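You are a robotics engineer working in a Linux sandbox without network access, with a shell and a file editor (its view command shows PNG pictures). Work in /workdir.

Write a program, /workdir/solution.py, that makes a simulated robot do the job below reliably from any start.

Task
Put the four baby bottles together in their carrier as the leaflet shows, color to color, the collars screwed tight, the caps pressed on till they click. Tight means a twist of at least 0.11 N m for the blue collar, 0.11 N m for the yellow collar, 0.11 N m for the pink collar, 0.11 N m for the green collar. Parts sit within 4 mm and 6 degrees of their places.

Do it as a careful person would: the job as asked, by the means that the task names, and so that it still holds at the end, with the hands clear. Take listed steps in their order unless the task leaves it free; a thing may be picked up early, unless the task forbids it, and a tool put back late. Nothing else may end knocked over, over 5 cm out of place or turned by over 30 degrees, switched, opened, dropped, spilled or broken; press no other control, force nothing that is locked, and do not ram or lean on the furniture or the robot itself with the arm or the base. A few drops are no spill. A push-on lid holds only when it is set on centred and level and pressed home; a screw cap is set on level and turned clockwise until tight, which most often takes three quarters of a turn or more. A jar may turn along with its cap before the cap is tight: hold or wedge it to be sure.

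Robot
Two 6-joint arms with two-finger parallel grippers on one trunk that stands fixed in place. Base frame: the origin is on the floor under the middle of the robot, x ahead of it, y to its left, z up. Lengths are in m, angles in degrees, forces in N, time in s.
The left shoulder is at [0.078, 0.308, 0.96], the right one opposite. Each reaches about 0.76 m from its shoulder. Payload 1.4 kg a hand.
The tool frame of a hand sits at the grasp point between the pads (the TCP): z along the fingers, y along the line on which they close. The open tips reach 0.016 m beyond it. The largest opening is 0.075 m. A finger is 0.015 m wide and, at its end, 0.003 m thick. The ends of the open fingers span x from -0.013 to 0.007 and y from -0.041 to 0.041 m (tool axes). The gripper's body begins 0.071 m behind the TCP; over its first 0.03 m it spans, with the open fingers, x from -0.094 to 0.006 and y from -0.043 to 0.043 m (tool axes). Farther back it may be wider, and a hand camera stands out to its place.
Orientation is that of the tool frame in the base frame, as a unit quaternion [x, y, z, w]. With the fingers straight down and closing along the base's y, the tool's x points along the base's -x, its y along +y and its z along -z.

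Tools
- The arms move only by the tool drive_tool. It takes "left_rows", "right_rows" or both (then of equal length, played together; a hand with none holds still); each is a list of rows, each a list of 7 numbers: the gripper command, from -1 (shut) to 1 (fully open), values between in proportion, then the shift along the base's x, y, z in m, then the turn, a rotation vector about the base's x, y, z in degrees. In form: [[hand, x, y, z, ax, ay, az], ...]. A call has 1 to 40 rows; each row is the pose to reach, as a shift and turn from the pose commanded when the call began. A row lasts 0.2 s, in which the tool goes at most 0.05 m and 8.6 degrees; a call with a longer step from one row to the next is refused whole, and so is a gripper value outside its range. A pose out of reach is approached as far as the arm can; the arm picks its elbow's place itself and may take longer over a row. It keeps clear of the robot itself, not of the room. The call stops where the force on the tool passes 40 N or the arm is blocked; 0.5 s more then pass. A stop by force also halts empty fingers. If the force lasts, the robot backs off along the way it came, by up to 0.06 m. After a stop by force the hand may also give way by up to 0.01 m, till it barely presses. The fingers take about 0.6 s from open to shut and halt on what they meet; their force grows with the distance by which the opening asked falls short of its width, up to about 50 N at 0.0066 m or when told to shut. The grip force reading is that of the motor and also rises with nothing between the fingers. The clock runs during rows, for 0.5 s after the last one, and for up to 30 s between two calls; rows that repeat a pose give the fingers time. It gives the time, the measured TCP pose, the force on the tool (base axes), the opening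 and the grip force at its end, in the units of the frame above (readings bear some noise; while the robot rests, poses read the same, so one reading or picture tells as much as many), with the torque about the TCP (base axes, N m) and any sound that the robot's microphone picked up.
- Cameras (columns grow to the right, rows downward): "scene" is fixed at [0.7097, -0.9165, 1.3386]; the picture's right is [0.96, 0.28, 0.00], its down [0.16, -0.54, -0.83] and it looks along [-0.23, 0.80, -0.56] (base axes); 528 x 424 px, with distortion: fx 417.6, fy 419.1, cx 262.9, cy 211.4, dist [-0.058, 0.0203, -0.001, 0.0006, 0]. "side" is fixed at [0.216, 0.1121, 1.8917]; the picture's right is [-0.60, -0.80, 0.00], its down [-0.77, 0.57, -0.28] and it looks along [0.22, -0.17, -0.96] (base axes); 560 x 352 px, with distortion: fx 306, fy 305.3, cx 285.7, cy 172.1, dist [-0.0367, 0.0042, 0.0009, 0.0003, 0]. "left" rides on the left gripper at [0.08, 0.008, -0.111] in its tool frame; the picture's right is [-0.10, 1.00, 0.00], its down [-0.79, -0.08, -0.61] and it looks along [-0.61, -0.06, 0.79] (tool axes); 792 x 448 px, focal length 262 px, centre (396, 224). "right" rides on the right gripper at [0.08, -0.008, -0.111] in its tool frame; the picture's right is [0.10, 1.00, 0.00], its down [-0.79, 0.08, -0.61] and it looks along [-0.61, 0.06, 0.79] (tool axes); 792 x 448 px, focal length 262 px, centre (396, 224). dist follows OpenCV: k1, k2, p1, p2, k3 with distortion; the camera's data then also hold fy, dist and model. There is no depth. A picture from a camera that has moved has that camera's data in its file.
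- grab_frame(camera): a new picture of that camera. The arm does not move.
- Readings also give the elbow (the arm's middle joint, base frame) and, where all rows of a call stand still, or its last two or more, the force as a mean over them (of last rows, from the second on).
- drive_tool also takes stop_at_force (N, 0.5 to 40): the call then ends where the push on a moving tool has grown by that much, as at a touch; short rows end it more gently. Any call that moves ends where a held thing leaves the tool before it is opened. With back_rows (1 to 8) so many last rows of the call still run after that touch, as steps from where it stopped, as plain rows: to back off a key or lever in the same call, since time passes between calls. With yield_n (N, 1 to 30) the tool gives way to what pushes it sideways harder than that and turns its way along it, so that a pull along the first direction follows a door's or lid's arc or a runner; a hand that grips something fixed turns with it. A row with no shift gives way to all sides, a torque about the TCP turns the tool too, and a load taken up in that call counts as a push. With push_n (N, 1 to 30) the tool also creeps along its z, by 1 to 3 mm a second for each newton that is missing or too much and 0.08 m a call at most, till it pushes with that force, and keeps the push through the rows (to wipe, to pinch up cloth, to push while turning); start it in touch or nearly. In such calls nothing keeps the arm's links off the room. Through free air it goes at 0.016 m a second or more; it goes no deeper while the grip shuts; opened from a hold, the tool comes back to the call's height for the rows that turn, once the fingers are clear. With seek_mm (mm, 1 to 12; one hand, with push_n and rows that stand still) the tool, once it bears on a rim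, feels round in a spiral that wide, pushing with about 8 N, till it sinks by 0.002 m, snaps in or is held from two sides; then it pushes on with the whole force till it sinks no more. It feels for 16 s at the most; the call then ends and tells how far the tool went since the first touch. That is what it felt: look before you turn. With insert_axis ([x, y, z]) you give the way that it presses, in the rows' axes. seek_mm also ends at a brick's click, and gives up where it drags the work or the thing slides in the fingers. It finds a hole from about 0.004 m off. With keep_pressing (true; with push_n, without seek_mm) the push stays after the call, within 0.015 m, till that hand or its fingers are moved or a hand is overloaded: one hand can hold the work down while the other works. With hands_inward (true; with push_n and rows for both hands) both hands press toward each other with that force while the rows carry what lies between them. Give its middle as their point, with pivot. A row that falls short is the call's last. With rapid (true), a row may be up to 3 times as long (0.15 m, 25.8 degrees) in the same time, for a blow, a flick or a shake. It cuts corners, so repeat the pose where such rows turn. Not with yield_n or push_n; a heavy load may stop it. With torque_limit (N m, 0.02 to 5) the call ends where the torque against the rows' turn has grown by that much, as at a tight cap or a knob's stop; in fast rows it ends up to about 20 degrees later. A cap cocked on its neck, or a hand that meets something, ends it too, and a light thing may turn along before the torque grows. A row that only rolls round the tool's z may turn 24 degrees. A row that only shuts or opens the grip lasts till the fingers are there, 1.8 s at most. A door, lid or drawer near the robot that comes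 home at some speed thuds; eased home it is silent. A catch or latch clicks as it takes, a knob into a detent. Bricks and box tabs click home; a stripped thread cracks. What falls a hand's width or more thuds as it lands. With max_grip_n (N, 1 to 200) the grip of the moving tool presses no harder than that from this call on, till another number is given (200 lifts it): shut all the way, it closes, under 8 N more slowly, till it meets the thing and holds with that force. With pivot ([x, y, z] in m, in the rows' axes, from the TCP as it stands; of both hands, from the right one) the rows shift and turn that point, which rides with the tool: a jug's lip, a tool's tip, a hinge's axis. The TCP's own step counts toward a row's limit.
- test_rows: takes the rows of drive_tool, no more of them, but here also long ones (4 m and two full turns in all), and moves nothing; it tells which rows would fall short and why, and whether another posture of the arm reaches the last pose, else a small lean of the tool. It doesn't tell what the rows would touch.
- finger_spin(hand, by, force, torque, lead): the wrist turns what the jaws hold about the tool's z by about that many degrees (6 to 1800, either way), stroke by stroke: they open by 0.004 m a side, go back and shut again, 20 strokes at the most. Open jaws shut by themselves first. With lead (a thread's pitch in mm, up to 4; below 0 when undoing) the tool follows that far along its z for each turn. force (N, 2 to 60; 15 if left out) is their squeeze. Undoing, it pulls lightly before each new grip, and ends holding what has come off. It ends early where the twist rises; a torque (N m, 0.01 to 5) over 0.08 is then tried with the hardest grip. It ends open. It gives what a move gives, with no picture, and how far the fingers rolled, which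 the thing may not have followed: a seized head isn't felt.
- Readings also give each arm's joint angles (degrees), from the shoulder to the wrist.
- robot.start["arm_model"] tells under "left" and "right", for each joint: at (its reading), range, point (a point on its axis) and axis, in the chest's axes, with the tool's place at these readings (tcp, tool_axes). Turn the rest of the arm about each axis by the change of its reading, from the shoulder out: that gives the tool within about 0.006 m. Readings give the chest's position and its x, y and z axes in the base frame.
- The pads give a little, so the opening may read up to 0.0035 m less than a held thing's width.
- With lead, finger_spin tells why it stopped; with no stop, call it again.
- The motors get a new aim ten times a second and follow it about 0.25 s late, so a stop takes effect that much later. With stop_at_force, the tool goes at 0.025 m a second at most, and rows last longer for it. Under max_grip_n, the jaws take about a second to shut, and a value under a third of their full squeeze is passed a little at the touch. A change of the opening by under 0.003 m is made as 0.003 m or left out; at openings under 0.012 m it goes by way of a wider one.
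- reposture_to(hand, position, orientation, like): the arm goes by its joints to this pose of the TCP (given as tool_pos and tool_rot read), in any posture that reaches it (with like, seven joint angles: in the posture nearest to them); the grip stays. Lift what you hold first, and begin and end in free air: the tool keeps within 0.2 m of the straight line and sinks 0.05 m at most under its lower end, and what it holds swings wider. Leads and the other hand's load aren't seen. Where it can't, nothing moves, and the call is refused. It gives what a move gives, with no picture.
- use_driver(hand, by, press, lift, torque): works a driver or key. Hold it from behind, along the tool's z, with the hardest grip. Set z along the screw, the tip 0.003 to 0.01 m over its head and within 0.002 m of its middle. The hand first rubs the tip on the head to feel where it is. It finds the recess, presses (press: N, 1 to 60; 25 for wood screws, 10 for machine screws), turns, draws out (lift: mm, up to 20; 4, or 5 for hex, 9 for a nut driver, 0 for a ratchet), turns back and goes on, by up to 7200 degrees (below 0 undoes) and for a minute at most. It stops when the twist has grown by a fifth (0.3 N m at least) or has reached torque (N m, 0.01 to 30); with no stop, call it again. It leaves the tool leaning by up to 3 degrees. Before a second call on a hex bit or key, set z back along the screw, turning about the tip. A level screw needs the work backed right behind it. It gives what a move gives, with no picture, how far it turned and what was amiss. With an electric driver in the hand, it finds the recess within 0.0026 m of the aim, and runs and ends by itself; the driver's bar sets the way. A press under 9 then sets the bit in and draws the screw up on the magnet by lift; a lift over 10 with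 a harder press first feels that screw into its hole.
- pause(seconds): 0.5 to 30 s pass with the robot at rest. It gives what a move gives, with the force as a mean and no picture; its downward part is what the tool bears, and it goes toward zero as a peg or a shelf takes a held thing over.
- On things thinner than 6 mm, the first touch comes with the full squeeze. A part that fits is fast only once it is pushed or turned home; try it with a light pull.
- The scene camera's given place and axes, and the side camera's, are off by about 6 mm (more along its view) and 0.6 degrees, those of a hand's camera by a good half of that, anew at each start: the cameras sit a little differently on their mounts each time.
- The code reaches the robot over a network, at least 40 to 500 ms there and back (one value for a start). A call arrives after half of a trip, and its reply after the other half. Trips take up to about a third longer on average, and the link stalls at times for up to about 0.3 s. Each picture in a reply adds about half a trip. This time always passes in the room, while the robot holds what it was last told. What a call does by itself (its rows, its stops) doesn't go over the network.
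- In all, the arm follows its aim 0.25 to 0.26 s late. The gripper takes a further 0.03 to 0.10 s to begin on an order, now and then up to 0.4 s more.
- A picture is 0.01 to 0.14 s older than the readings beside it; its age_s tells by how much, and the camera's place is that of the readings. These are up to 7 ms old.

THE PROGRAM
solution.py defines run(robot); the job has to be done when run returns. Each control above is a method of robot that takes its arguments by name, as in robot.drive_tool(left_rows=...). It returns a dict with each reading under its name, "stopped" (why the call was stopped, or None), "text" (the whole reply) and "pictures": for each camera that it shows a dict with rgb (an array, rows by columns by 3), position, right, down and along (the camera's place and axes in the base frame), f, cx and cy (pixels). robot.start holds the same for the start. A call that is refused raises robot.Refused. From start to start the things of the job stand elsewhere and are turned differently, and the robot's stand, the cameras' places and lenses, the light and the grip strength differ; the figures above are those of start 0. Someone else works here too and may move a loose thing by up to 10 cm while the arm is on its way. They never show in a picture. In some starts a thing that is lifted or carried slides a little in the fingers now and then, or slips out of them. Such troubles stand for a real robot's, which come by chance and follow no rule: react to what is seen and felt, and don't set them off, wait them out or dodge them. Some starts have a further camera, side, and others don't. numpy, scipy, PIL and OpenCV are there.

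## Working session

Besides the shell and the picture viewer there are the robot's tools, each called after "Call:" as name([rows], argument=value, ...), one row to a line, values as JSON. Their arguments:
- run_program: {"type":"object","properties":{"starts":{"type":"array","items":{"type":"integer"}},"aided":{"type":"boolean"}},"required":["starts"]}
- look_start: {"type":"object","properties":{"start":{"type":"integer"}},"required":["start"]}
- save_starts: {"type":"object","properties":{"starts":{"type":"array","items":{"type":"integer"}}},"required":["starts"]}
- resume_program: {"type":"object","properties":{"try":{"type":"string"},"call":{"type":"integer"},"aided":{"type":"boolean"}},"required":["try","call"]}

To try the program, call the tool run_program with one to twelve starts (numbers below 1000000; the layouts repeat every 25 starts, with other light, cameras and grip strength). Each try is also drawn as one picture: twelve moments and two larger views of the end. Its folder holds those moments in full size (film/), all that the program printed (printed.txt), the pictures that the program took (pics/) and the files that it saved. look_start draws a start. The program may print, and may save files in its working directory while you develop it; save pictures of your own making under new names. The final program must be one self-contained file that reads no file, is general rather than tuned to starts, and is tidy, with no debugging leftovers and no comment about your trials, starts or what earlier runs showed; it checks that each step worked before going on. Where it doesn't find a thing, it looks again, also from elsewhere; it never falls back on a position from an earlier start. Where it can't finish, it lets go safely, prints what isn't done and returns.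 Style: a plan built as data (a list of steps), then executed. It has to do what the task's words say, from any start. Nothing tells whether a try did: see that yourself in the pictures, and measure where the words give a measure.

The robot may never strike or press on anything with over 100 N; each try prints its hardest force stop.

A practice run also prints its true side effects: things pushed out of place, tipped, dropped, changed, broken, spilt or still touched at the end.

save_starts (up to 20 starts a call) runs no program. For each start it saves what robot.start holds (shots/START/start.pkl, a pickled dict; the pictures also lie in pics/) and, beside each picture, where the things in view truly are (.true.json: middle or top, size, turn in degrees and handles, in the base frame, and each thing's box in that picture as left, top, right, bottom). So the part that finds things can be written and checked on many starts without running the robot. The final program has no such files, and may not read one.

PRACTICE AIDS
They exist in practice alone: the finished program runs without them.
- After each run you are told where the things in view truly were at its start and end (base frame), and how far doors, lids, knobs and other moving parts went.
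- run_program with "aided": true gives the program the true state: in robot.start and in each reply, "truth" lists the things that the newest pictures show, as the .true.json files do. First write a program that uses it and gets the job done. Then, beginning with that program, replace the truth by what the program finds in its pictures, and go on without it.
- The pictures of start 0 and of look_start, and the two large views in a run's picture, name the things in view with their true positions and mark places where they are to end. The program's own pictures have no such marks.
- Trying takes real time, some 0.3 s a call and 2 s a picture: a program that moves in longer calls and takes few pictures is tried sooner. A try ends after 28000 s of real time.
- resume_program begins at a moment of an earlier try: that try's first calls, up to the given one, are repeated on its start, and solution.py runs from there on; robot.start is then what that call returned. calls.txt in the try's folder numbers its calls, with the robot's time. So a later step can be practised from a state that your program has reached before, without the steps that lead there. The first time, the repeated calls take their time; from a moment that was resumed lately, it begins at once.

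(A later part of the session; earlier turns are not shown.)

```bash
        self.out, self.goal = arm, pose
        arm.follow(self.world.route(arm, q, max(arm.opening, opening or 0)), opening=opening)

    def survey(self):
        """Pictures of the whole table from both hands, each time from somewhat other places."""
        views, random = [], np.random.default_rng(self.surveys)
        for arm in sorted(self.arms, key=lambda arm: arm is not self.out):
            for (x, y, z), yaw, pitch, roll in SURVEY:
                pose = tool_pose((x, y * arm.side, z), yaw * arm.side, pitch, roll * arm.side)
                other = nudged(pose, random.uniform([-0.03, -0.04, 0], [0.02, 0.04, 0.02]), random.normal(0, 8 * DEG) * UP)
                with suppress(Hindered):
                    self.travel(arm, other if self.surveys and arm.solve(other)[1] > 3 * DEG else pose, FULL_OPEN)
                    views.append(arm.look())
        self.park()
        self.surveys += 1
        return views

    def look_at(self, thing, count):
        """Pictures of a thing from several sides."""
        views = []
        for arm in sorted(self.arms, key=lambda arm: arm is not self.out):
            for pose in islice(self.world.viewpoints(arm, thing), count - len(views)):
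                with suppress(Hindered):
                    self.travel(arm, pose, FULL_OPEN)
                    views.append(arm.look())
        return views

    def check_seat(self, arm, part, colour):
        """See that a part sits on its seat; if the view from here leaves a doubt, look from other sides."""
        if not (self.world.sits(part, colour, [arm.look()]) or self.world.sits(part, colour, self.look_at(part, 3))):
            raise Failed(f"the {part} does not sit right")

    # ------------------------------------------------------------ mishaps

    def get_clear(self):
        """Draw back from whatever went wrong, and put down what is still held."""
        arm = self.out
        if arm and arm.load:
            arm.shut(SQUEEZE[arm.load.kind])
            if arm.opening < 3 * MM:
                arm.load.pose, arm.load = None, None
        if arm:
            self.back_off(arm)
        if arm and arm.load:
            self.set_aside(arm)

    def back_off(self, arm):
        """Raise the hand till it has room; empty fingers open first."""
        if not arm.load and arm.grip == -1:
            arm.open_to(min(arm.opening + 0.012, FULL_OPEN))
        q, room = arm.solve(shift(z=np.arange(0, 0.15, 0.01)) @ arm.pose)
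        reached = np.logical_and.accumulate(np.r_[True, room[1:] > -0.5 * DEG])
        top = np.minimum(self.world.travel_room(arm, q[reached], arm.opening), 0.015).argmax()
        if top:
            arm.follow(q[1:top + 1], 0.4)

    def set_aside(self, arm):
        """Put the load down wherever there is room, even if it cannot be seen well."""
        grasp = Grasp(invert(arm.hold), arm.width)
        for leaning_too, margin in product((False, True), MARGINS[::2]):
            for _, spot in resting_spots(self.world, arm.load, leaning_too):
                stop = stop_at(self.world, arm, arm.load, spot, grasp, margin)
                if stop:
                    self.travel(arm, stop.hover)
                    arm.slide(nudged(stop.pose, 0.01 * unit(stop.lane)), 0.3)
                    arm.slide(stop.pose, 0.12, learn=False)
                    return self.release(arm, stop, stop.pose @ arm.hold)
        raise Failed(f"there is no room to put down the {arm.load}")

    # ------------------------------------------------------------ picking and placing

    def take(self, move):
        """Look at a thing from close by, grip it and lift it."""
        arm, thing, stop, world = move.arm, move.thing, move.stop, self.world
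        self.travel(arm, stop.hover, stop.opening)
        hold, axis = invert(stop.pose) @ thing.pose, thing.pose[:3, 2].copy()
        world.sight(thing, [arm.look()])
        pose = thing.pose @ invert(hold)
        if np.linalg.norm(pose[:3, 3] - stop.pose[:3, 3]) > 6 * MM or angle_between(thing.pose[:3, 2], axis) > 6 * DEG:
            world.move(thing, world.grounded(thing))
            raise Hindered(f"the {thing} lies a little differently")
        hover, near = nudged(pose, stop.lane), nudged(pose, 0.018 * unit(stop.lane))
        arm.follow(arm.line(hover) + arm.line(near, hover), 0.45)
        arm.settle(near, 1.5 * MM, tries=1, onward=pose)
        arm.slide(pose, 0.15)
        arm.settle(pose, 2.2 * MM, tries=1)
        arm.shut(SQUEEZE[thing.kind])
        if not 0.5 * move.grasp.width < arm.opening < move.grasp.width + 5 * MM:
            raise Failed(f"the fingers did not get hold of the {thing}")
        arm.load, arm.width = thing, move.grasp.width
        arm.hold = shift(*(invert(arm.pose) @ pose)[:3, 3] * [1, 0, 1]) @ hold
        world.fast.discard(thing)
        arm.slide(hover, 0.4)
        world.sight_load(arm, arm.look())

    def aim(self, arm, spot):
        """Look at the load and at what it goes onto, or at the carrier if that is hidden."""
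        view = arm.look()
        self.world.sight_load(arm, view)
        if spot.base and not self.world.sight(spot.base[0], [view]):
            self.world.sight(spot.base[-1], [view])

    def lay(self, arm, spot):
        """Bring the load over a spot, set it down there, let go and draw back."""
        thing = arm.load
        for _ in range(3):
            grasp = Grasp(invert(arm.hold), arm.width)
            stop = next(filter(None, (stop_at(self.world, arm, thing, spot, grasp, margin)
                                      for margin in self.margin - np.array([0, 2, 4.5]) * MM)), None)
            if stop is None:
                raise Hindered(f"the {thing} cannot be set down as it is held")
            spin = invert(spot.pose) @ stop.pose @ arm.hold
            self.travel(arm, stop.hover)
            self.aim(arm, spot)
            change = invert(stop.pose) @ spot.pose @ spin @ invert(arm.hold)
            if np.linalg.norm(change[:3, 3]) < 5 * MM and np.linalg.norm(rotvec_of(change)) < 4 * DEG:
                break

        def tool(height):
            return nudged(spot.pose @ spin @ invert(arm.hold), unit(stop.lane) * height)

        top = np.linalg.norm(stop.lane)
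        entry = min(top, DEPTHS[thing.kind][1] * MM) if spot.base else 0.012
        arm.follow(arm.line(tool(top)) + arm.line(tool(entry), tool(top)), 0.35)
        if spot.base:
            self.insert(arm, spot, tool, entry)
        else:
            arm.settle(tool(entry), 1.5 * MM, tries=1, onward=tool(0))
            arm.slide(tool(-2 * MM), 0.12, learn=False)
        self.release(arm, stop, spot.pose @ spin)

    def insert(self, arm, spot, tool, entry):
        """Lower the load onto its seat, stirring it a little where it catches."""
        def seated():
            return (invert(spot.pose) @ arm.pose @ arm.hold)[2, 3] < 2.2 * MM

        for _ in range(3):
            self.aim(arm, spot)
            arm.settle(tool(entry), tries=2, onward=tool(0))
            arm.slide(tool(-4 * MM), 0.12, learn=False)
            for radius in (1.5 * MM, 3 * MM):
                if not seated():
                    circle = shift(*radius * np.array([np.cos(STIR), np.sin(STIR)])) @ tool(-5 * MM)
                    arm.follow(arm.solve(np.r_[circle, [tool(-5 * MM)]])[0], 0.04, learn=False)
            if seated():
                return
            arm.slide(tool(entry), 0.25, learn=False)
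        raise Failed(f"the {arm.load} does not go onto its seat")

    def release(self, arm, stop, pose):
        """Leave the load at a pose and draw back along the lane."""
        hover = nudged(arm.pose, stop.lane)
        arm.open_to(stop.opening)
        self.world.move(arm.load, pose)
        arm.load = None
        arm.slide(hover, 0.4)

    def shunt(self, move, spot):
        """Put a thing down somewhere else, and see how it came to rest."""
        self.take(move)
        self.lay(move.arm, spot)
        self.world.sight(move.thing, [move.arm.look()])
        self.world.move(move.thing, self.world.grounded(move.thing))

    # ------------------------------------------------------------ working on a bottle

    def hover_over(self, arm, bottle, pose, opening):
        """Come to hover over a pose (the bottle's axes) and look at the bottle; returns the lane."""
        heights = np.arange(0.03, 0.075, 0.01)
        rooms = arm.solve(bottle.pose @ shift(z=heights) @ pose)[1]
        lane = heights[np.argmax(np.minimum(rooms, 3 * DEG) + 0.01 * heights)] * UP
        self.travel(arm, nudged(bottle.pose @ pose, lane), opening)
        self.world.sight(bottle, [arm.look()])
        return lane

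    def stroke(self, stack):
        """The arm, and the tool's poses on the bottle a notch apart, for the longest clockwise turn of a collar."""
        options, count = [], round(2 * np.pi / NOTCH)
        for arm, lean in product(self.arms, (0, 7.5, 15, 22.5)):
            grip = leaning(lean, (SEATS["collar"][1] + 1.5 + 5.9 * np.sin(lean * DEG)) * MM)
            poses = turn(2, -np.arange(count) * NOTCH) @ grip
            (q, room), (pushed, below), (_, above) = (arm.solve(stack[0].pose @ shift(z=z) @ poses) for z in (0, -0.03, 0.03))
            clear = np.min([*self.world.clearance(arm, q, 0.06, stack[-1], stack),
                            body_room(arm, self.world.other(arm), pushed, 0.06)], 0)
            good = (room > 3 * DEG) & (np.minimum(below, above) > 0) & (clear > self.margin - 3 * MM)
            runs = [np.logical_and.accumulate(np.roll(good, -first)).sum() for first in range(count)]
            options.append((max(runs) - lean / 2, arm, np.roll(poses, -np.argmax(runs), 0)[:max(runs)]))
        _, arm, poses = max(options, key=itemgetter(0))
        if len(poses) < 7:
            raise Cramped(f"no hand has room to turn the {stack[-1]}")
        return arm, poses

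    def tighten(self, arm, poses, wedge):
        """Turn a collar stroke by stroke till its twist rises; returns that twist and the notch at which it ended.

        Pushing down, and at last also sideways against the well, keeps the bottle from turning along."""
        turned, idle, twists = 0.0, [], []
        while True:
            arm.shut(30)
            push, notch = -20 * UP, 0
            arm.bear(poses[[0] * 4], np.outer([0.35, 0.7, 1, 1], push))
            twist = 0.0
            while notch < len(poses) - 1 and twist < TIGHT:
                late = turned > THREAD
                push = -28 * UP + 6 * wedge if late else -20 * UP
                part = poses[notch:notch + (7 if late or turned < THREAD / 3 else 21)]
                arm.bear(np.r_[part, part[-1:]], push)
                notch, turned = notch + len(part) - 1, turned + (len(part) - 1) * NOTCH
                (twists if late else idle).append(arm.moment[2])
                twist = np.mean(twists[-3:]) - np.median(idle[:8]) if len(twists) >= 3 else 0.0
            arm.bear(poses[[notch] * 4], np.outer([0.65, 0.3, 0, 0], push))
            arm.open_to(0.06)
            if twist >= TIGHT or turned > 2 * THREAD:
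                return twist, notch
            arm.follow(arm.solve(poses[::-1])[0])

    # ------------------------------------------------------------ the steps of the plan

    def survey_step(self):
        for arm in self.arms:
            arm.follow([arm.parked])
        views = self.survey()
        self.world.learn_room(views, calibrate(self.arms, views))

    def fetch(self, kind, colour):
        """Stand the carrier where both arms work on it well."""
        world = self.world
        if world.carrier.pose is None:
            raise Failed("the carrier is not to be seen")
        present = carrier_costs(world, world.carrier, world.carrier.pose[None])[0]
        for cost, spot in carrier_spots(world, world.carrier):
            move = cheapest_move(world, [world.carrier], spot, self.margin) if cost < present - 1.5 else None
            if move:
                return self.shunt(move, spot)
        if present > 8:
            raise Cramped("the carrier cannot be brought within reach")

    def put(self, kind, colour):
        """Put a part on its seat, if need be after laying it down in a handier way."""
        world, seat = self.world, self.world.seat(kind, colour)
        parts = [part for part in world.loose(kind, colour) if part.pose is not None]
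        if not parts or world.carrier.pose is None:
            raise Failed(f"the {kind} or the carrier is not to be seen")
        move = cheapest_move(world, parts, seat, self.margin)
        if move is None or move.cost > 7:
            options = (option for part in parts for option in islice(shunts(world, part, seat, self.margin), 8))
            first, spot, onward = min(options, key=lambda option: option[0].cost + min(option[2], 20),
                                      default=(None, None, None))
            if first and (move is None or max(first.cost, onward) < move.cost - 1.5):
                self.shunt(first, spot)
                move = cheapest_move(world, [first.thing], seat, self.margin)
        if move is None:
            raise Cramped(f"no grasp brings the {kind} to its seat")
        self.take(move)
        move.arm.heard = ""
        self.lay(move.arm, seat)
        if kind == "cap" and move.arm.clicked:
            world.fast.add(move.thing)
        self.check_seat(move.arm, move.thing, colour)
        world.stacks[colour].append(move.thing)

    def screw(self, kind, colour):
        """Screw a collar tight."""
        world, stack = self.world, self.world.stacks[colour]
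        bottle, collar = stack[0], stack[-1]
        arm, poses = self.stroke(stack)
        middle = len(poses) // 2
        lane = self.hover_over(arm, bottle, poses[middle], 0.06)
        poses, along = bottle.pose @ poses, world.carrier.pose[:3, 0]
        arm.slide(poses[middle], 0.3)
        arm.follow(arm.solve(poses[middle::-1])[0])
        twist, notch = self.tighten(arm, poses, along * np.sign((world.carrier.middle - bottle.middle) @ along))
        arm.follow(arm.solve(poses[np.linspace(notch, middle, abs(notch - middle) + 1).astype(int)])[0])
        arm.slide(nudged(poses[middle], lane), 0.4)
        if twist >= TIGHT:
            world.fast.add(collar)
        self.check_seat(arm, collar, colour)
        if twist < TIGHT:
            raise Hindered(f"the {collar} took a twist of only {twist:.2f} N m")

    def press(self, kind, colour):
        """Press on the middle of a cap with the fingertips till it clicks."""
        world, stack, options = self.world, self.world.stacks[colour], []
        bottle, cap = stack[0], stack[-1]
        for arm, lean in product(self.arms, np.arange(0, 38, 7.5)):
            poses = (shift(z=SEATS[kind][0] * MM + cap.shape.height) @ SPINS @ turn(1, np.pi - lean * DEG)
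                     @ shift(-6 * MM * (lean > 0), 0, -16.5 * MM))
            costs = np.max([reach_costs(world, arm, bottle.pose @ shift(z=z) @ poses, self.margin)[1]
                            for z in (-0.03, 0.03)], 0)
            clear = world.clearance(arm, arm.solve(bottle.pose @ poses)[0], 0.01, cap, stack)[0]
            costs += (lean / 30) ** 2 + np.where(clear > self.margin, 0, np.inf)
            options.append((costs.min(), arm, poses[costs.argmin()]))
        cost, arm, pose = min(options, key=itemgetter(0))
        if np.isinf(cost):
            raise Cramped(f"no hand has room to press the {cap}")
        lane = self.hover_over(arm, bottle, pose, 0.03)
        pose = bottle.pose @ pose
        arm.slide(nudged(pose, 8 * MM * UP), 0.35, opening=0.01)
        arm.settle(nudged(pose, 8 * MM * UP), 1.5 * MM, tries=1, onward=pose)
        arm.slide(pose, 0.1, learn=False)
        arm.heard = ""
        for force in (22, 31):
            if not arm.clicked:
                arm.bear(np.array([pose] * 8), np.outer(np.minimum(np.linspace(0.3, 1.3, 8), 1), -force * UP))
        if arm.clicked:
            world.fast.add(cap)
        arm.bear(np.array([pose] * 4), np.outer([14, 7, 0, 0], -UP))
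        arm.slide(nudged(pose, lane), 0.35, opening=0.06)
        self.check_seat(arm, cap, colour)
        if not arm.clicked:
            stack.pop()
            raise Hindered(f"the {cap} did not click and has to be set on anew")

    def inspect(self, kind, colour):
        """See that the finished bottles stand in the carrier as they should."""
        views = self.look_at(self.world.carrier, 3)
        for colour, stack in self.world.stacks.items():
            for part in stack[:1] + stack[-1:]:
                if not (self.world.sits(part, colour, views, 1.3) or self.world.sits(part, colour, self.look_at(part, 2), 1.3)):
                    raise Failed(f"the {part} does not sit right any more")
E
cat > src/k_run.py <<'E'


# ---------------------------------------------------------------- the plan

@dataclass(frozen=True)
class Step:
    """A skill of Hands and what it is used on."""
    action: str
    kind: str
    colour: str = ""

    def __str__(self):
        return " ".join(filter(None, (self.action, "the", self.colour, self.kind)))


# The leaflet's order. Within one kind of part the colours may come in any order.
PLAN = [
    Step("explore", "workplace"),
    Step("fetch", "carrier"),
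    *(Step("put", kind, colour) for kind in ("bottle", "tube", "nipple") for colour in COLOURS),
    *(Step(action, "collar", colour) for colour in COLOURS for action in ("put", "screw")),
    *(Step(action, "cap", colour) for colour in COLOURS for action in ("put", "press")),
    Step("inspect", "bottles"),
]
TRIES = 9
MISHAPS = 40


class Job:
    """Takes the steps in their order; one that fails is tried again after the others of its kind."""

    def __init__(self, robot):
        self.hands = Hands(robot)
        self.taken, self.failures, self.cramped = set(), Counter(), Counter()

    def is_done(self, step):
        """Steps on a bottle count as done only as long as their part is known to be in place."""
        if not step.colour:
            return step in self.taken
        part = self.hands.world.stacks[step.colour][PARTS.index(step.kind):][:1]
        return bool(part) and (step.action == "put" or part[0] in self.hands.world.fast)

    def next_step(self):
        due, colours = [], set()
        for step in PLAN:
            if not self.is_done(step) and step.colour not in colours:
                colours |= {step.colour} - {""}
                if self.failures[step] < TRIES:
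                    due.append(step)
                elif step.action == "explore":
                    return None
        return min((step for step in due if step.kind == due[0].kind), key=self.failures.__getitem__, default=None)

    def work(self):
        hands, tangled, unsure = self.hands, False, False
        while self.failures.total() < MISHAPS:
            step = None
            try:
                if tangled:
                    hands.get_clear()
                if unsure and PLAN[0] in self.taken:
                    hands.world.review(hands.survey())
                tangled = unsure = False
                if not (step := self.next_step()):
                    return
                hands.margin = MARGINS[min(self.cramped[step], len(MARGINS) - 1)]
                getattr(hands, step.action)(step.kind, step.colour)
                self.taken.add(step)
            except Failed as trouble:
                print(f"Could not {step or 'recover'}: {trouble}.")
                self.failures[step] += 1
                self.cramped[step] += isinstance(trouble, Cramped)
                if hands.out and not isinstance(trouble, Cramped):
                    hands.out.shunned.append(hands.goal)
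                tangled = True
                unsure |= not isinstance(trouble, Hindered) or any(arm.load for arm in hands.arms)

    def finish(self):
        """Let go, take the hands out of the way and tell what is not done."""
        for action in (self.hands.get_clear, self.hands.park):
            with suppress(Failed):
                action()
        undone = [str(step) for step in PLAN if not self.is_done(step)]
        print("Not done: " + "; ".join(undone) + "." if undone else "All four bottles are put together.")


def run(robot):
    job = Job(robot)
    job.work()
    job.finish()
E
python - <<'E'
from ed import *
sub('j_skills','''    def survey_step(self):
        for arm in self.arms:
            arm.follow([arm.parked])
''','''    def explore(self, kind, colour):
        """Calibrate the arms and find the things."""
        for arm in self.arms:
            arm.follow([arm.parked])
''')
sub('b_arm','''    @property
    def parked(self):''','''    @property
    def clicked(self):
        return "snap" in self.heard or "click" in self.heard

    @property
    def parked(self):''')
sub('g_plan','self.arms[arm is self.arms[0]]','self.other(arm)')
sub('g_plan','''    def standing(self''','''    def other(self, arm):
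        return self.arms[arm is self.arms[0]]

    def standing(self''')
sub('g_plan','def travel_room(self, arm, q):','def travel_room(self, arm, q, opening):')
sub('g_plan','self.clearance(arm, q, arm.opening)','self.clearance(arm, q, opening)')
sub('g_plan','def passable(self, arm, start, end, margin, ends):','def passable(self, arm, opening, start, end, margin, ends):')
sub('g_plan','self.travel_room(arm, q[part])','self.travel_room(arm, q[part], opening)')
sub('g_plan','def route(self, arm, goal):','def route(self, arm, goal, opening):')
sub('g_plan','self.travel_room(arm, nodes)','self.travel_room(arm, nodes, opening)')
sub('g_plan','self.passable(arm, nodes[i]','self.passable(arm, opening, nodes[i]')
sub('g_plan','self.travel_room(arm, more)','self.travel_room(arm, more, opening)')
sub('j_skills','self.world.route(self.out, self.out.parked)','self.world.route(self.out, self.out.parked, self.out.opening)')
sub('i_world','self.travel_room(arm, q) > 0.015','self.travel_room(arm, q, FULL_OPEN) > 0.015')

s=open('dry.py').read()
s=s.replace("def sits(w,part,colour,views):","def sits(w,part,colour,views,l=1):").replace("Hands.survey=lambda h:h.park()","Hands.survey=lambda h:h.park(); Hands.explore=lambda *a:None")
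s=s.replace("h=Hands(r); h.arms=W.arms; h.world=W; h.fetched=False","global J; J=Job(r); h=J.hands; h.arms=W.arms; h.world=W").replace("try: work(h)","try: J.work(); J.finish()").replace("a.moment=np.zeros(3)","a.moment=np.zeros(3); a.shunned=[]")
open('dry.py','w').write(s)
s=open('devrun.py').read()
s=s.replace("def _(f,w,part,colour,views):\n    seat=w.seat(part.kind,colour,part in w.fast).pose;","def _(f,w,part,colour,views,*l):\n    o=f(w,part,colour,views,*l); seat=w.seat(part.kind,colour,part in w.fast).pose;").replace("    o=f(w,part,colour,views); say(f'   sits","    say(f'   sits")
s=s.replace("@wrap(Hands,'recover')\ndef _(f,h): say('RECOVER'); f(h)","@wrap(Hands,'get_clear')\ndef _(f,h): say('CLEAR'); f(h)\n@wrap(Hands,'survey')\ndef _(f,h):\n    say('SURVEY')\n    if h.surveys>=MAX_SURVEYS: raise KeyboardInterrupt\n    return f(h)")
s=s.replace("for _n in('fetch','put','screw','press'):","for _n in('fetch','put','screw','press','inspect'):").replace("STOP_AT=1500;","STOP_AT=1500; MAX_SURVEYS=4;")
s=s.replace("Hands.get_ready=lambda s:None","Hands.explore=lambda *a:None; Hands.fetch=Hands.fetch if RESUME[0]<62 else Hands.explore")
open('devrun.py','w').write(s)
E
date; (OMP_NUM_THREADS=1 timeout 570 python dry.py 0 1 2 3 4 5 7 > tmp/dryA.txt 2>&1 &  OMP_NUM_THREADS=1 timeout 570 python dry.py 8 9 10 11 12 13 6 > tmp/dryB.txt 2>&1; wait); cat tmp/dryA.txt tmp/dryB.txt | cut -c1-1100; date
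```

```text
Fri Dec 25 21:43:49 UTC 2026
L16 cpu12 t1176 calls423 looks127:  [ carL0.5 ->0.33,0.01 t0] botL1.1/60° botL0.0 botL0.0 botL0.1/23° tubL0.0 tubL0.7/45° tubR2.8/-22°/w36 [ tubL2.9/98°/w36 ->0.34,0.29 t82] tubL0.4/38° nipR0.1 nipR0.0 nipR0.1/23° nipR0.8/-38° colR0.1/23° SL246 colR1.2/-30° SL240 colR0.1/23° SL234 colR0.0 SR234 capR0.2/23° capR0.4/38° capR0.0 capR0.0 !!All four bottles are put together.!!
L21 cpu18 t1169 calls421 looks127:  [ carL0.6 ->0.36,0.03 t0] botL0.1 botL0.4/38° botL4.6/75° botL0.1 tubL0.6/38° tubL1.9/68° tubL5.6/-60° [ tubL3.3/-90°/w36 ->0.42,0.35 t82] tubL0.5/38° nipR0.0 nipR0.0 nipR0.1 nipR0.3/38° colR0.0 SR240 colR0.0 SR240 colR0.1/23° SL240 colR0.3/38° SL240 capR0.0 capR0.1 capR0.1/23° capR0.3/38° !!All four bottles are put together.!!
L0 cpu24 t1150 calls414 looks127:  [ carL0.6 ->0.36,-0.06 t0] botL0.2/30° !!Could not put the yellow bottle: no grasp brings the bottle to its seat.!! botL1.9/68° botL0.1 !!Could not put the yellow bottle: no grasp brings the bottle to its seat.!! [ botL7.3/142° ->0.52,0.01 t90] botR1.0/45° tubL0.7/45° tubL0.6/38° tubL2.4/60° tubL2.9/-67°/w36 nipR0.0 nipR0.0 nipR0.0 nipR0.3/38° colR0.1 SR246 colR0.0 SR240 colR0.3/38° SL240 colR0.1 SL234 capR0.0 capR0.8/45° capR0.0 capR0.1 !!All four bottles are put together.!!
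L1 cpu22 t1200 calls430 looks131:  [ carL0.5 ->0.31,-0.03 t0] botL0.2/23° [ botL2.1/135° ->0.47,0.05 t90] botR0.9/-38° botL2.0/68° botL0.0 tubL0.8/52° tubR1.1/-38° tubR1.1/-30° [ tubL5.8/-113°/w8 ->0.37,0.35 t82] tubR1.0/-38° nipR0.0 nipR0.0 nipR0.5/45° nipR0.8/-38° colR0.0 SR240 colR0.0 SR240 colR0.1 SL240 colR0.1 SL246 capR0.0 capR0.1 capR0.0 capR0.1 !!All four bottles are put together.!!
L2 cpu27 t1204 calls431 looks127:  botL0.0 botL0.0 botL0.0 botL0.1 tubL0.1 tubL1.0/-38° [ tubL4.9/-75°/w8 ->0.27,0.12 t82] tubL1.2/-38° [ tubL6.4/-120°/w8 ->0.40,0.37 t82] tubL1.0/-30° nipL0.1/23° nipR0.1 nipR0.0 nipR0.0 colR0.3/38° SL234 colR0.6 SL240 colR0.0 SL240 colR0.1/23° SL240 capR0.4/38° capR0.1/23° capR1.0/-22° capR0.1 !!All four bottles are put together.!!
L3 cpu22 t1203 calls439 looks135:  [ carR0.8/27° ->0.44,0.03 t0] botL1.8/75° [ botL4.6/135° ->0.33,0.59 t90] botL1.1/52° botL0.0 botL0.0 tubL0.9/60° tubL1.4/75° [ tubL2.9/120°/w36 ->0.32,0.15 t82] tubL1.4/75° [ tubL6.2/-90°/w36 ->0.47,0.35 t82] tubL0.5/38° nipR0.0 nipR0.1 nipR0.2/30° nipR0.5/45° colR0.1 SR234 colR0.1 SR234 colR0.6/38° SL234 colR0.5/45° SL234 capR0.0 capR0.4/38° capR0.5/30° capR0.5/45° !!All four bottles are put together.!!
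L5 cpu88 t1203 calls432 looks131:  [ carL0.5 ->0.35,0.13 t0] botL0.0 botL0.0 botL4.9/75° botL0.0 tubL1.5/-52° tubL0.6/45° !!Could not put the pink tube: no grasp brings the tube to its seat.!! !!Could not put the green tube: no grasp brings the tube to its seat.!! !!Could not put the pink tube: no grasp brings the tube to its seat.!! !!Could not put the green tube: no grasp brings the tube to its seat.!! [ tubL7.5/-90°/w8 ->0.49,0.08 t82] tubL0.7/45° !!Could not put the green tube: no grasp brings the tube to its seat.!! !!Could not put the green tube: no grasp brings the tube to its seat.!! [ tubL5.5/-113°/w8 ->0.49,0.08 t82] tubL0.7/45° nipL0.0 nipL0.1/23° nipR0.2/23° nipR0.1/23° colR0.7/45° SL246 colL0.8/-22° SL240 colR0.2/23° SL240 colR0.1 SL240 capL0.5/45° capR0.3/38° capR1.2/-30° capR0.2 !!All four bottles are put together.!!
L6 cpu15 t1171 calls418 looks127:  [ carR0.5 ->0.37,-0.04 t0] botL0.7/52° botL0.3/30° botL0.1 botL0.2/30° tubL0.5/38° tubL0.8/45° tubL1.8/75° [ tubL3.5/-90°/w36 ->0.42,0.24 t82] tubL0.5/38° nipR0.1 nipR0.0 nipR0.4/30° nipR1.0/60° colR0.1 SL240 colR0.0 SL240 colR0.9/60° SR240 colR0.0 SR240 capR0.1/23° capR0.2/30° capR0.0 capR0.3/23° !!All four bottles are put together.!!
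L7 cpu13 t1172 calls420 looks125:  botL0.0 botL0.1 botL0.9/45° botR0.7/52° tubR1.3/-45° tubL0.4/38° tubL3.8/-60°/w36 !!Could not put the pink tube: the teal tube cannot be set down as it is held.!! tubL0.8/52° [ tubR5.5/128°/w8 ->0.32,0.20 t82] tubL0.4/38° nipR0.0 nipR0.0 nipR0.0 nipR0.4/38° colR0.0 SL240 colR1.8/-38° SR240 colR0.1 SR240 colR0.6/-22° SR240 capR0.0 capR0.0 capR0.0 capR0.0 !!All four bottles are put together.!!
L8 cpu14 t1177 calls419 looks123:  botL0.0 botL0.1 botL0.0 botL0.0 tubL0.8/52° tubL0.9/60° tubL2.1/75° [ tubL3.5/-113°/w36 ->0.36,0.42 t82] tubL0.4/38° nipR0.0 nipR0.1/23° nipL0.1/23° nipR1.5/52° colR0.0 SL240 colR0.2/23° SL240 colR0.4/38° SL240 colL0.3/38° SL234 capR0.0 capR0.2/23° capR0.5/38° capR2.0/60° !!All four bottles are put together.!!
L9 cpu17 t1201 calls430 looks131:  [ carL0.6 ->0.34,0.09 t0] botL0.0 botL0.1 botL4.2/68° botL0.0 tubL0.0 tubL1.6/-52° [ tubL3.7/-97°/w36 ->0.49,0.07 t82] tubL0.7/45° [ tubL4.7/113°/w8 ->0.49,0.18 t82] tubR1.0/-38° nipL0.1 nipR0.1/23° nipR0.0 nipR0.0 colL0.5/38° SL246 colR0.2/23° SL246 colR0.1 SL240 colR0.0 SR234 capR0.5/38° capR0.1/23° capR0.1 capR0.1 !!All four bottles are put together.!!
L10 cpu21 t1253 calls448 looks135:  [ carL0.6 ->0.39,0.09 t0] botL0.0 [ botL2.5/135° ->0.28,0.64 t90] botL1.1/60° botL0.0 botL0.0 tubL0.7/45° tubL1.8/38° [ tubL3.3/113°/w36 ->0.42,0.39 t82] tubL0.5/38° [ tubL4.3/-90°/w36 ->0.35,0.18 t82] tubL0.7/45° nipL0.1 nipL0.1/23° nipR0.1 nipR0.9/45° colR1.6/52° SL240 colR0.2/30° SL240 colR0.1/23° SL240 colR0.0 SL240 capR0.7/52° capR0.3/38° capR0.7 capR0.1/23° !!All four bottles are put together.!!
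L11 cpu11 t1143 calls417 looks127:  [ carR0.6 ->0.33,-0.10 t0] botL0.4/38° botL0.2/30° botL0.0 botL0.0 tubR2.5/60° tubL2.7/82° tubL3.9/82° [ tubL3.0/98°/w36 ->0.42,0.19 t82] tubL0.5/38° nipR0.0 nipR0.0 nipR0.1 nipR0.1/23° colR0.0 SR246 colR0.0 SR240 colR0.1/23° SR240 colR0.0 SL240 capR0.0 capR0.2/30° capR0.0 capR0.1 !!All four bottles are put together.!!
L4 cpu35 t1238 calls447 looks131:  [ carR0.5 ->0.36,-0.04 t0] botL2.3/68°/w37 botL0.0 botL1.9/60° botL0.4/38° tubR1.4/60° [ tubL3.2/-105°/w36 ->0.37,0.35 t82] tubR1.0/-38° [ tubL7.3/-113°/w8 ->0.37,0.35 t82] tubR0.9/-38° tubR0.7/-30° nipR0.0 nipR0.0 nipR0.0 nipR0.0 colR0.0 SL240 colR0.0 SL240 colR0.1 SR234 colR0.0 SR234 capR0.0 capR0.1 capR0.0 capR0.0 !!All four bottles are put together.!!
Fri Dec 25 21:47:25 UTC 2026
```

```bash
cd /workdir; ls; wc -l src/*.py
```

```text
bak
body.py
body2.py
build.py
dev.py
devrun.py
dry.py
ed.py
exp1.py
exp10.py
exp11.py
exp2.py
exp3.py
exp4.py
exp5.py
exp6.py
exp7.py
exp8.py
exp9.py
exp_common.py
fake.py
fitk.py
fitk2.py
full.py
harness.py
kin.py
kin0.py
lag.py
lag2.py
maps.py
montage.py
pics
pics.py
probe_survey.py
runs
sfm.py
shots
showlog.py
solution.py
src
start0
t1.py
t10.py
t11.py
t12.py
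t13.py
t14.py
t15.py
t16.py
t17.py
t18.py
t19.py
t2.py
t20.py
t21.py
t22.py
t23.py
t24.py
t25.py
t26.py
t27.py
t28.py
t29.py
t3.py
t30.py
t31.py
t32.py
t33.py
t34.py
t35.py
t36.py
t37.py
t4.py
t5.py
t6.py
t7.py
t8.py
t9.py
t_cal.py
t_design.py
t_match.py
tmp
truth.py
   176 src/a_base.py
   291 src/b_arm.py
   143 src/c_calib.py
   206 src/d_shapes.py
    11 src/debug.py
   135 src/e_fit.py
   292 src/f_search.py
   159 src/g_plan.py
   259 src/h_moves.py
   259 src/i_world.py
   360 src/j_skills.py
    90 src/k_run.py
     8 src/tmp_mask.py
  2389 total
```

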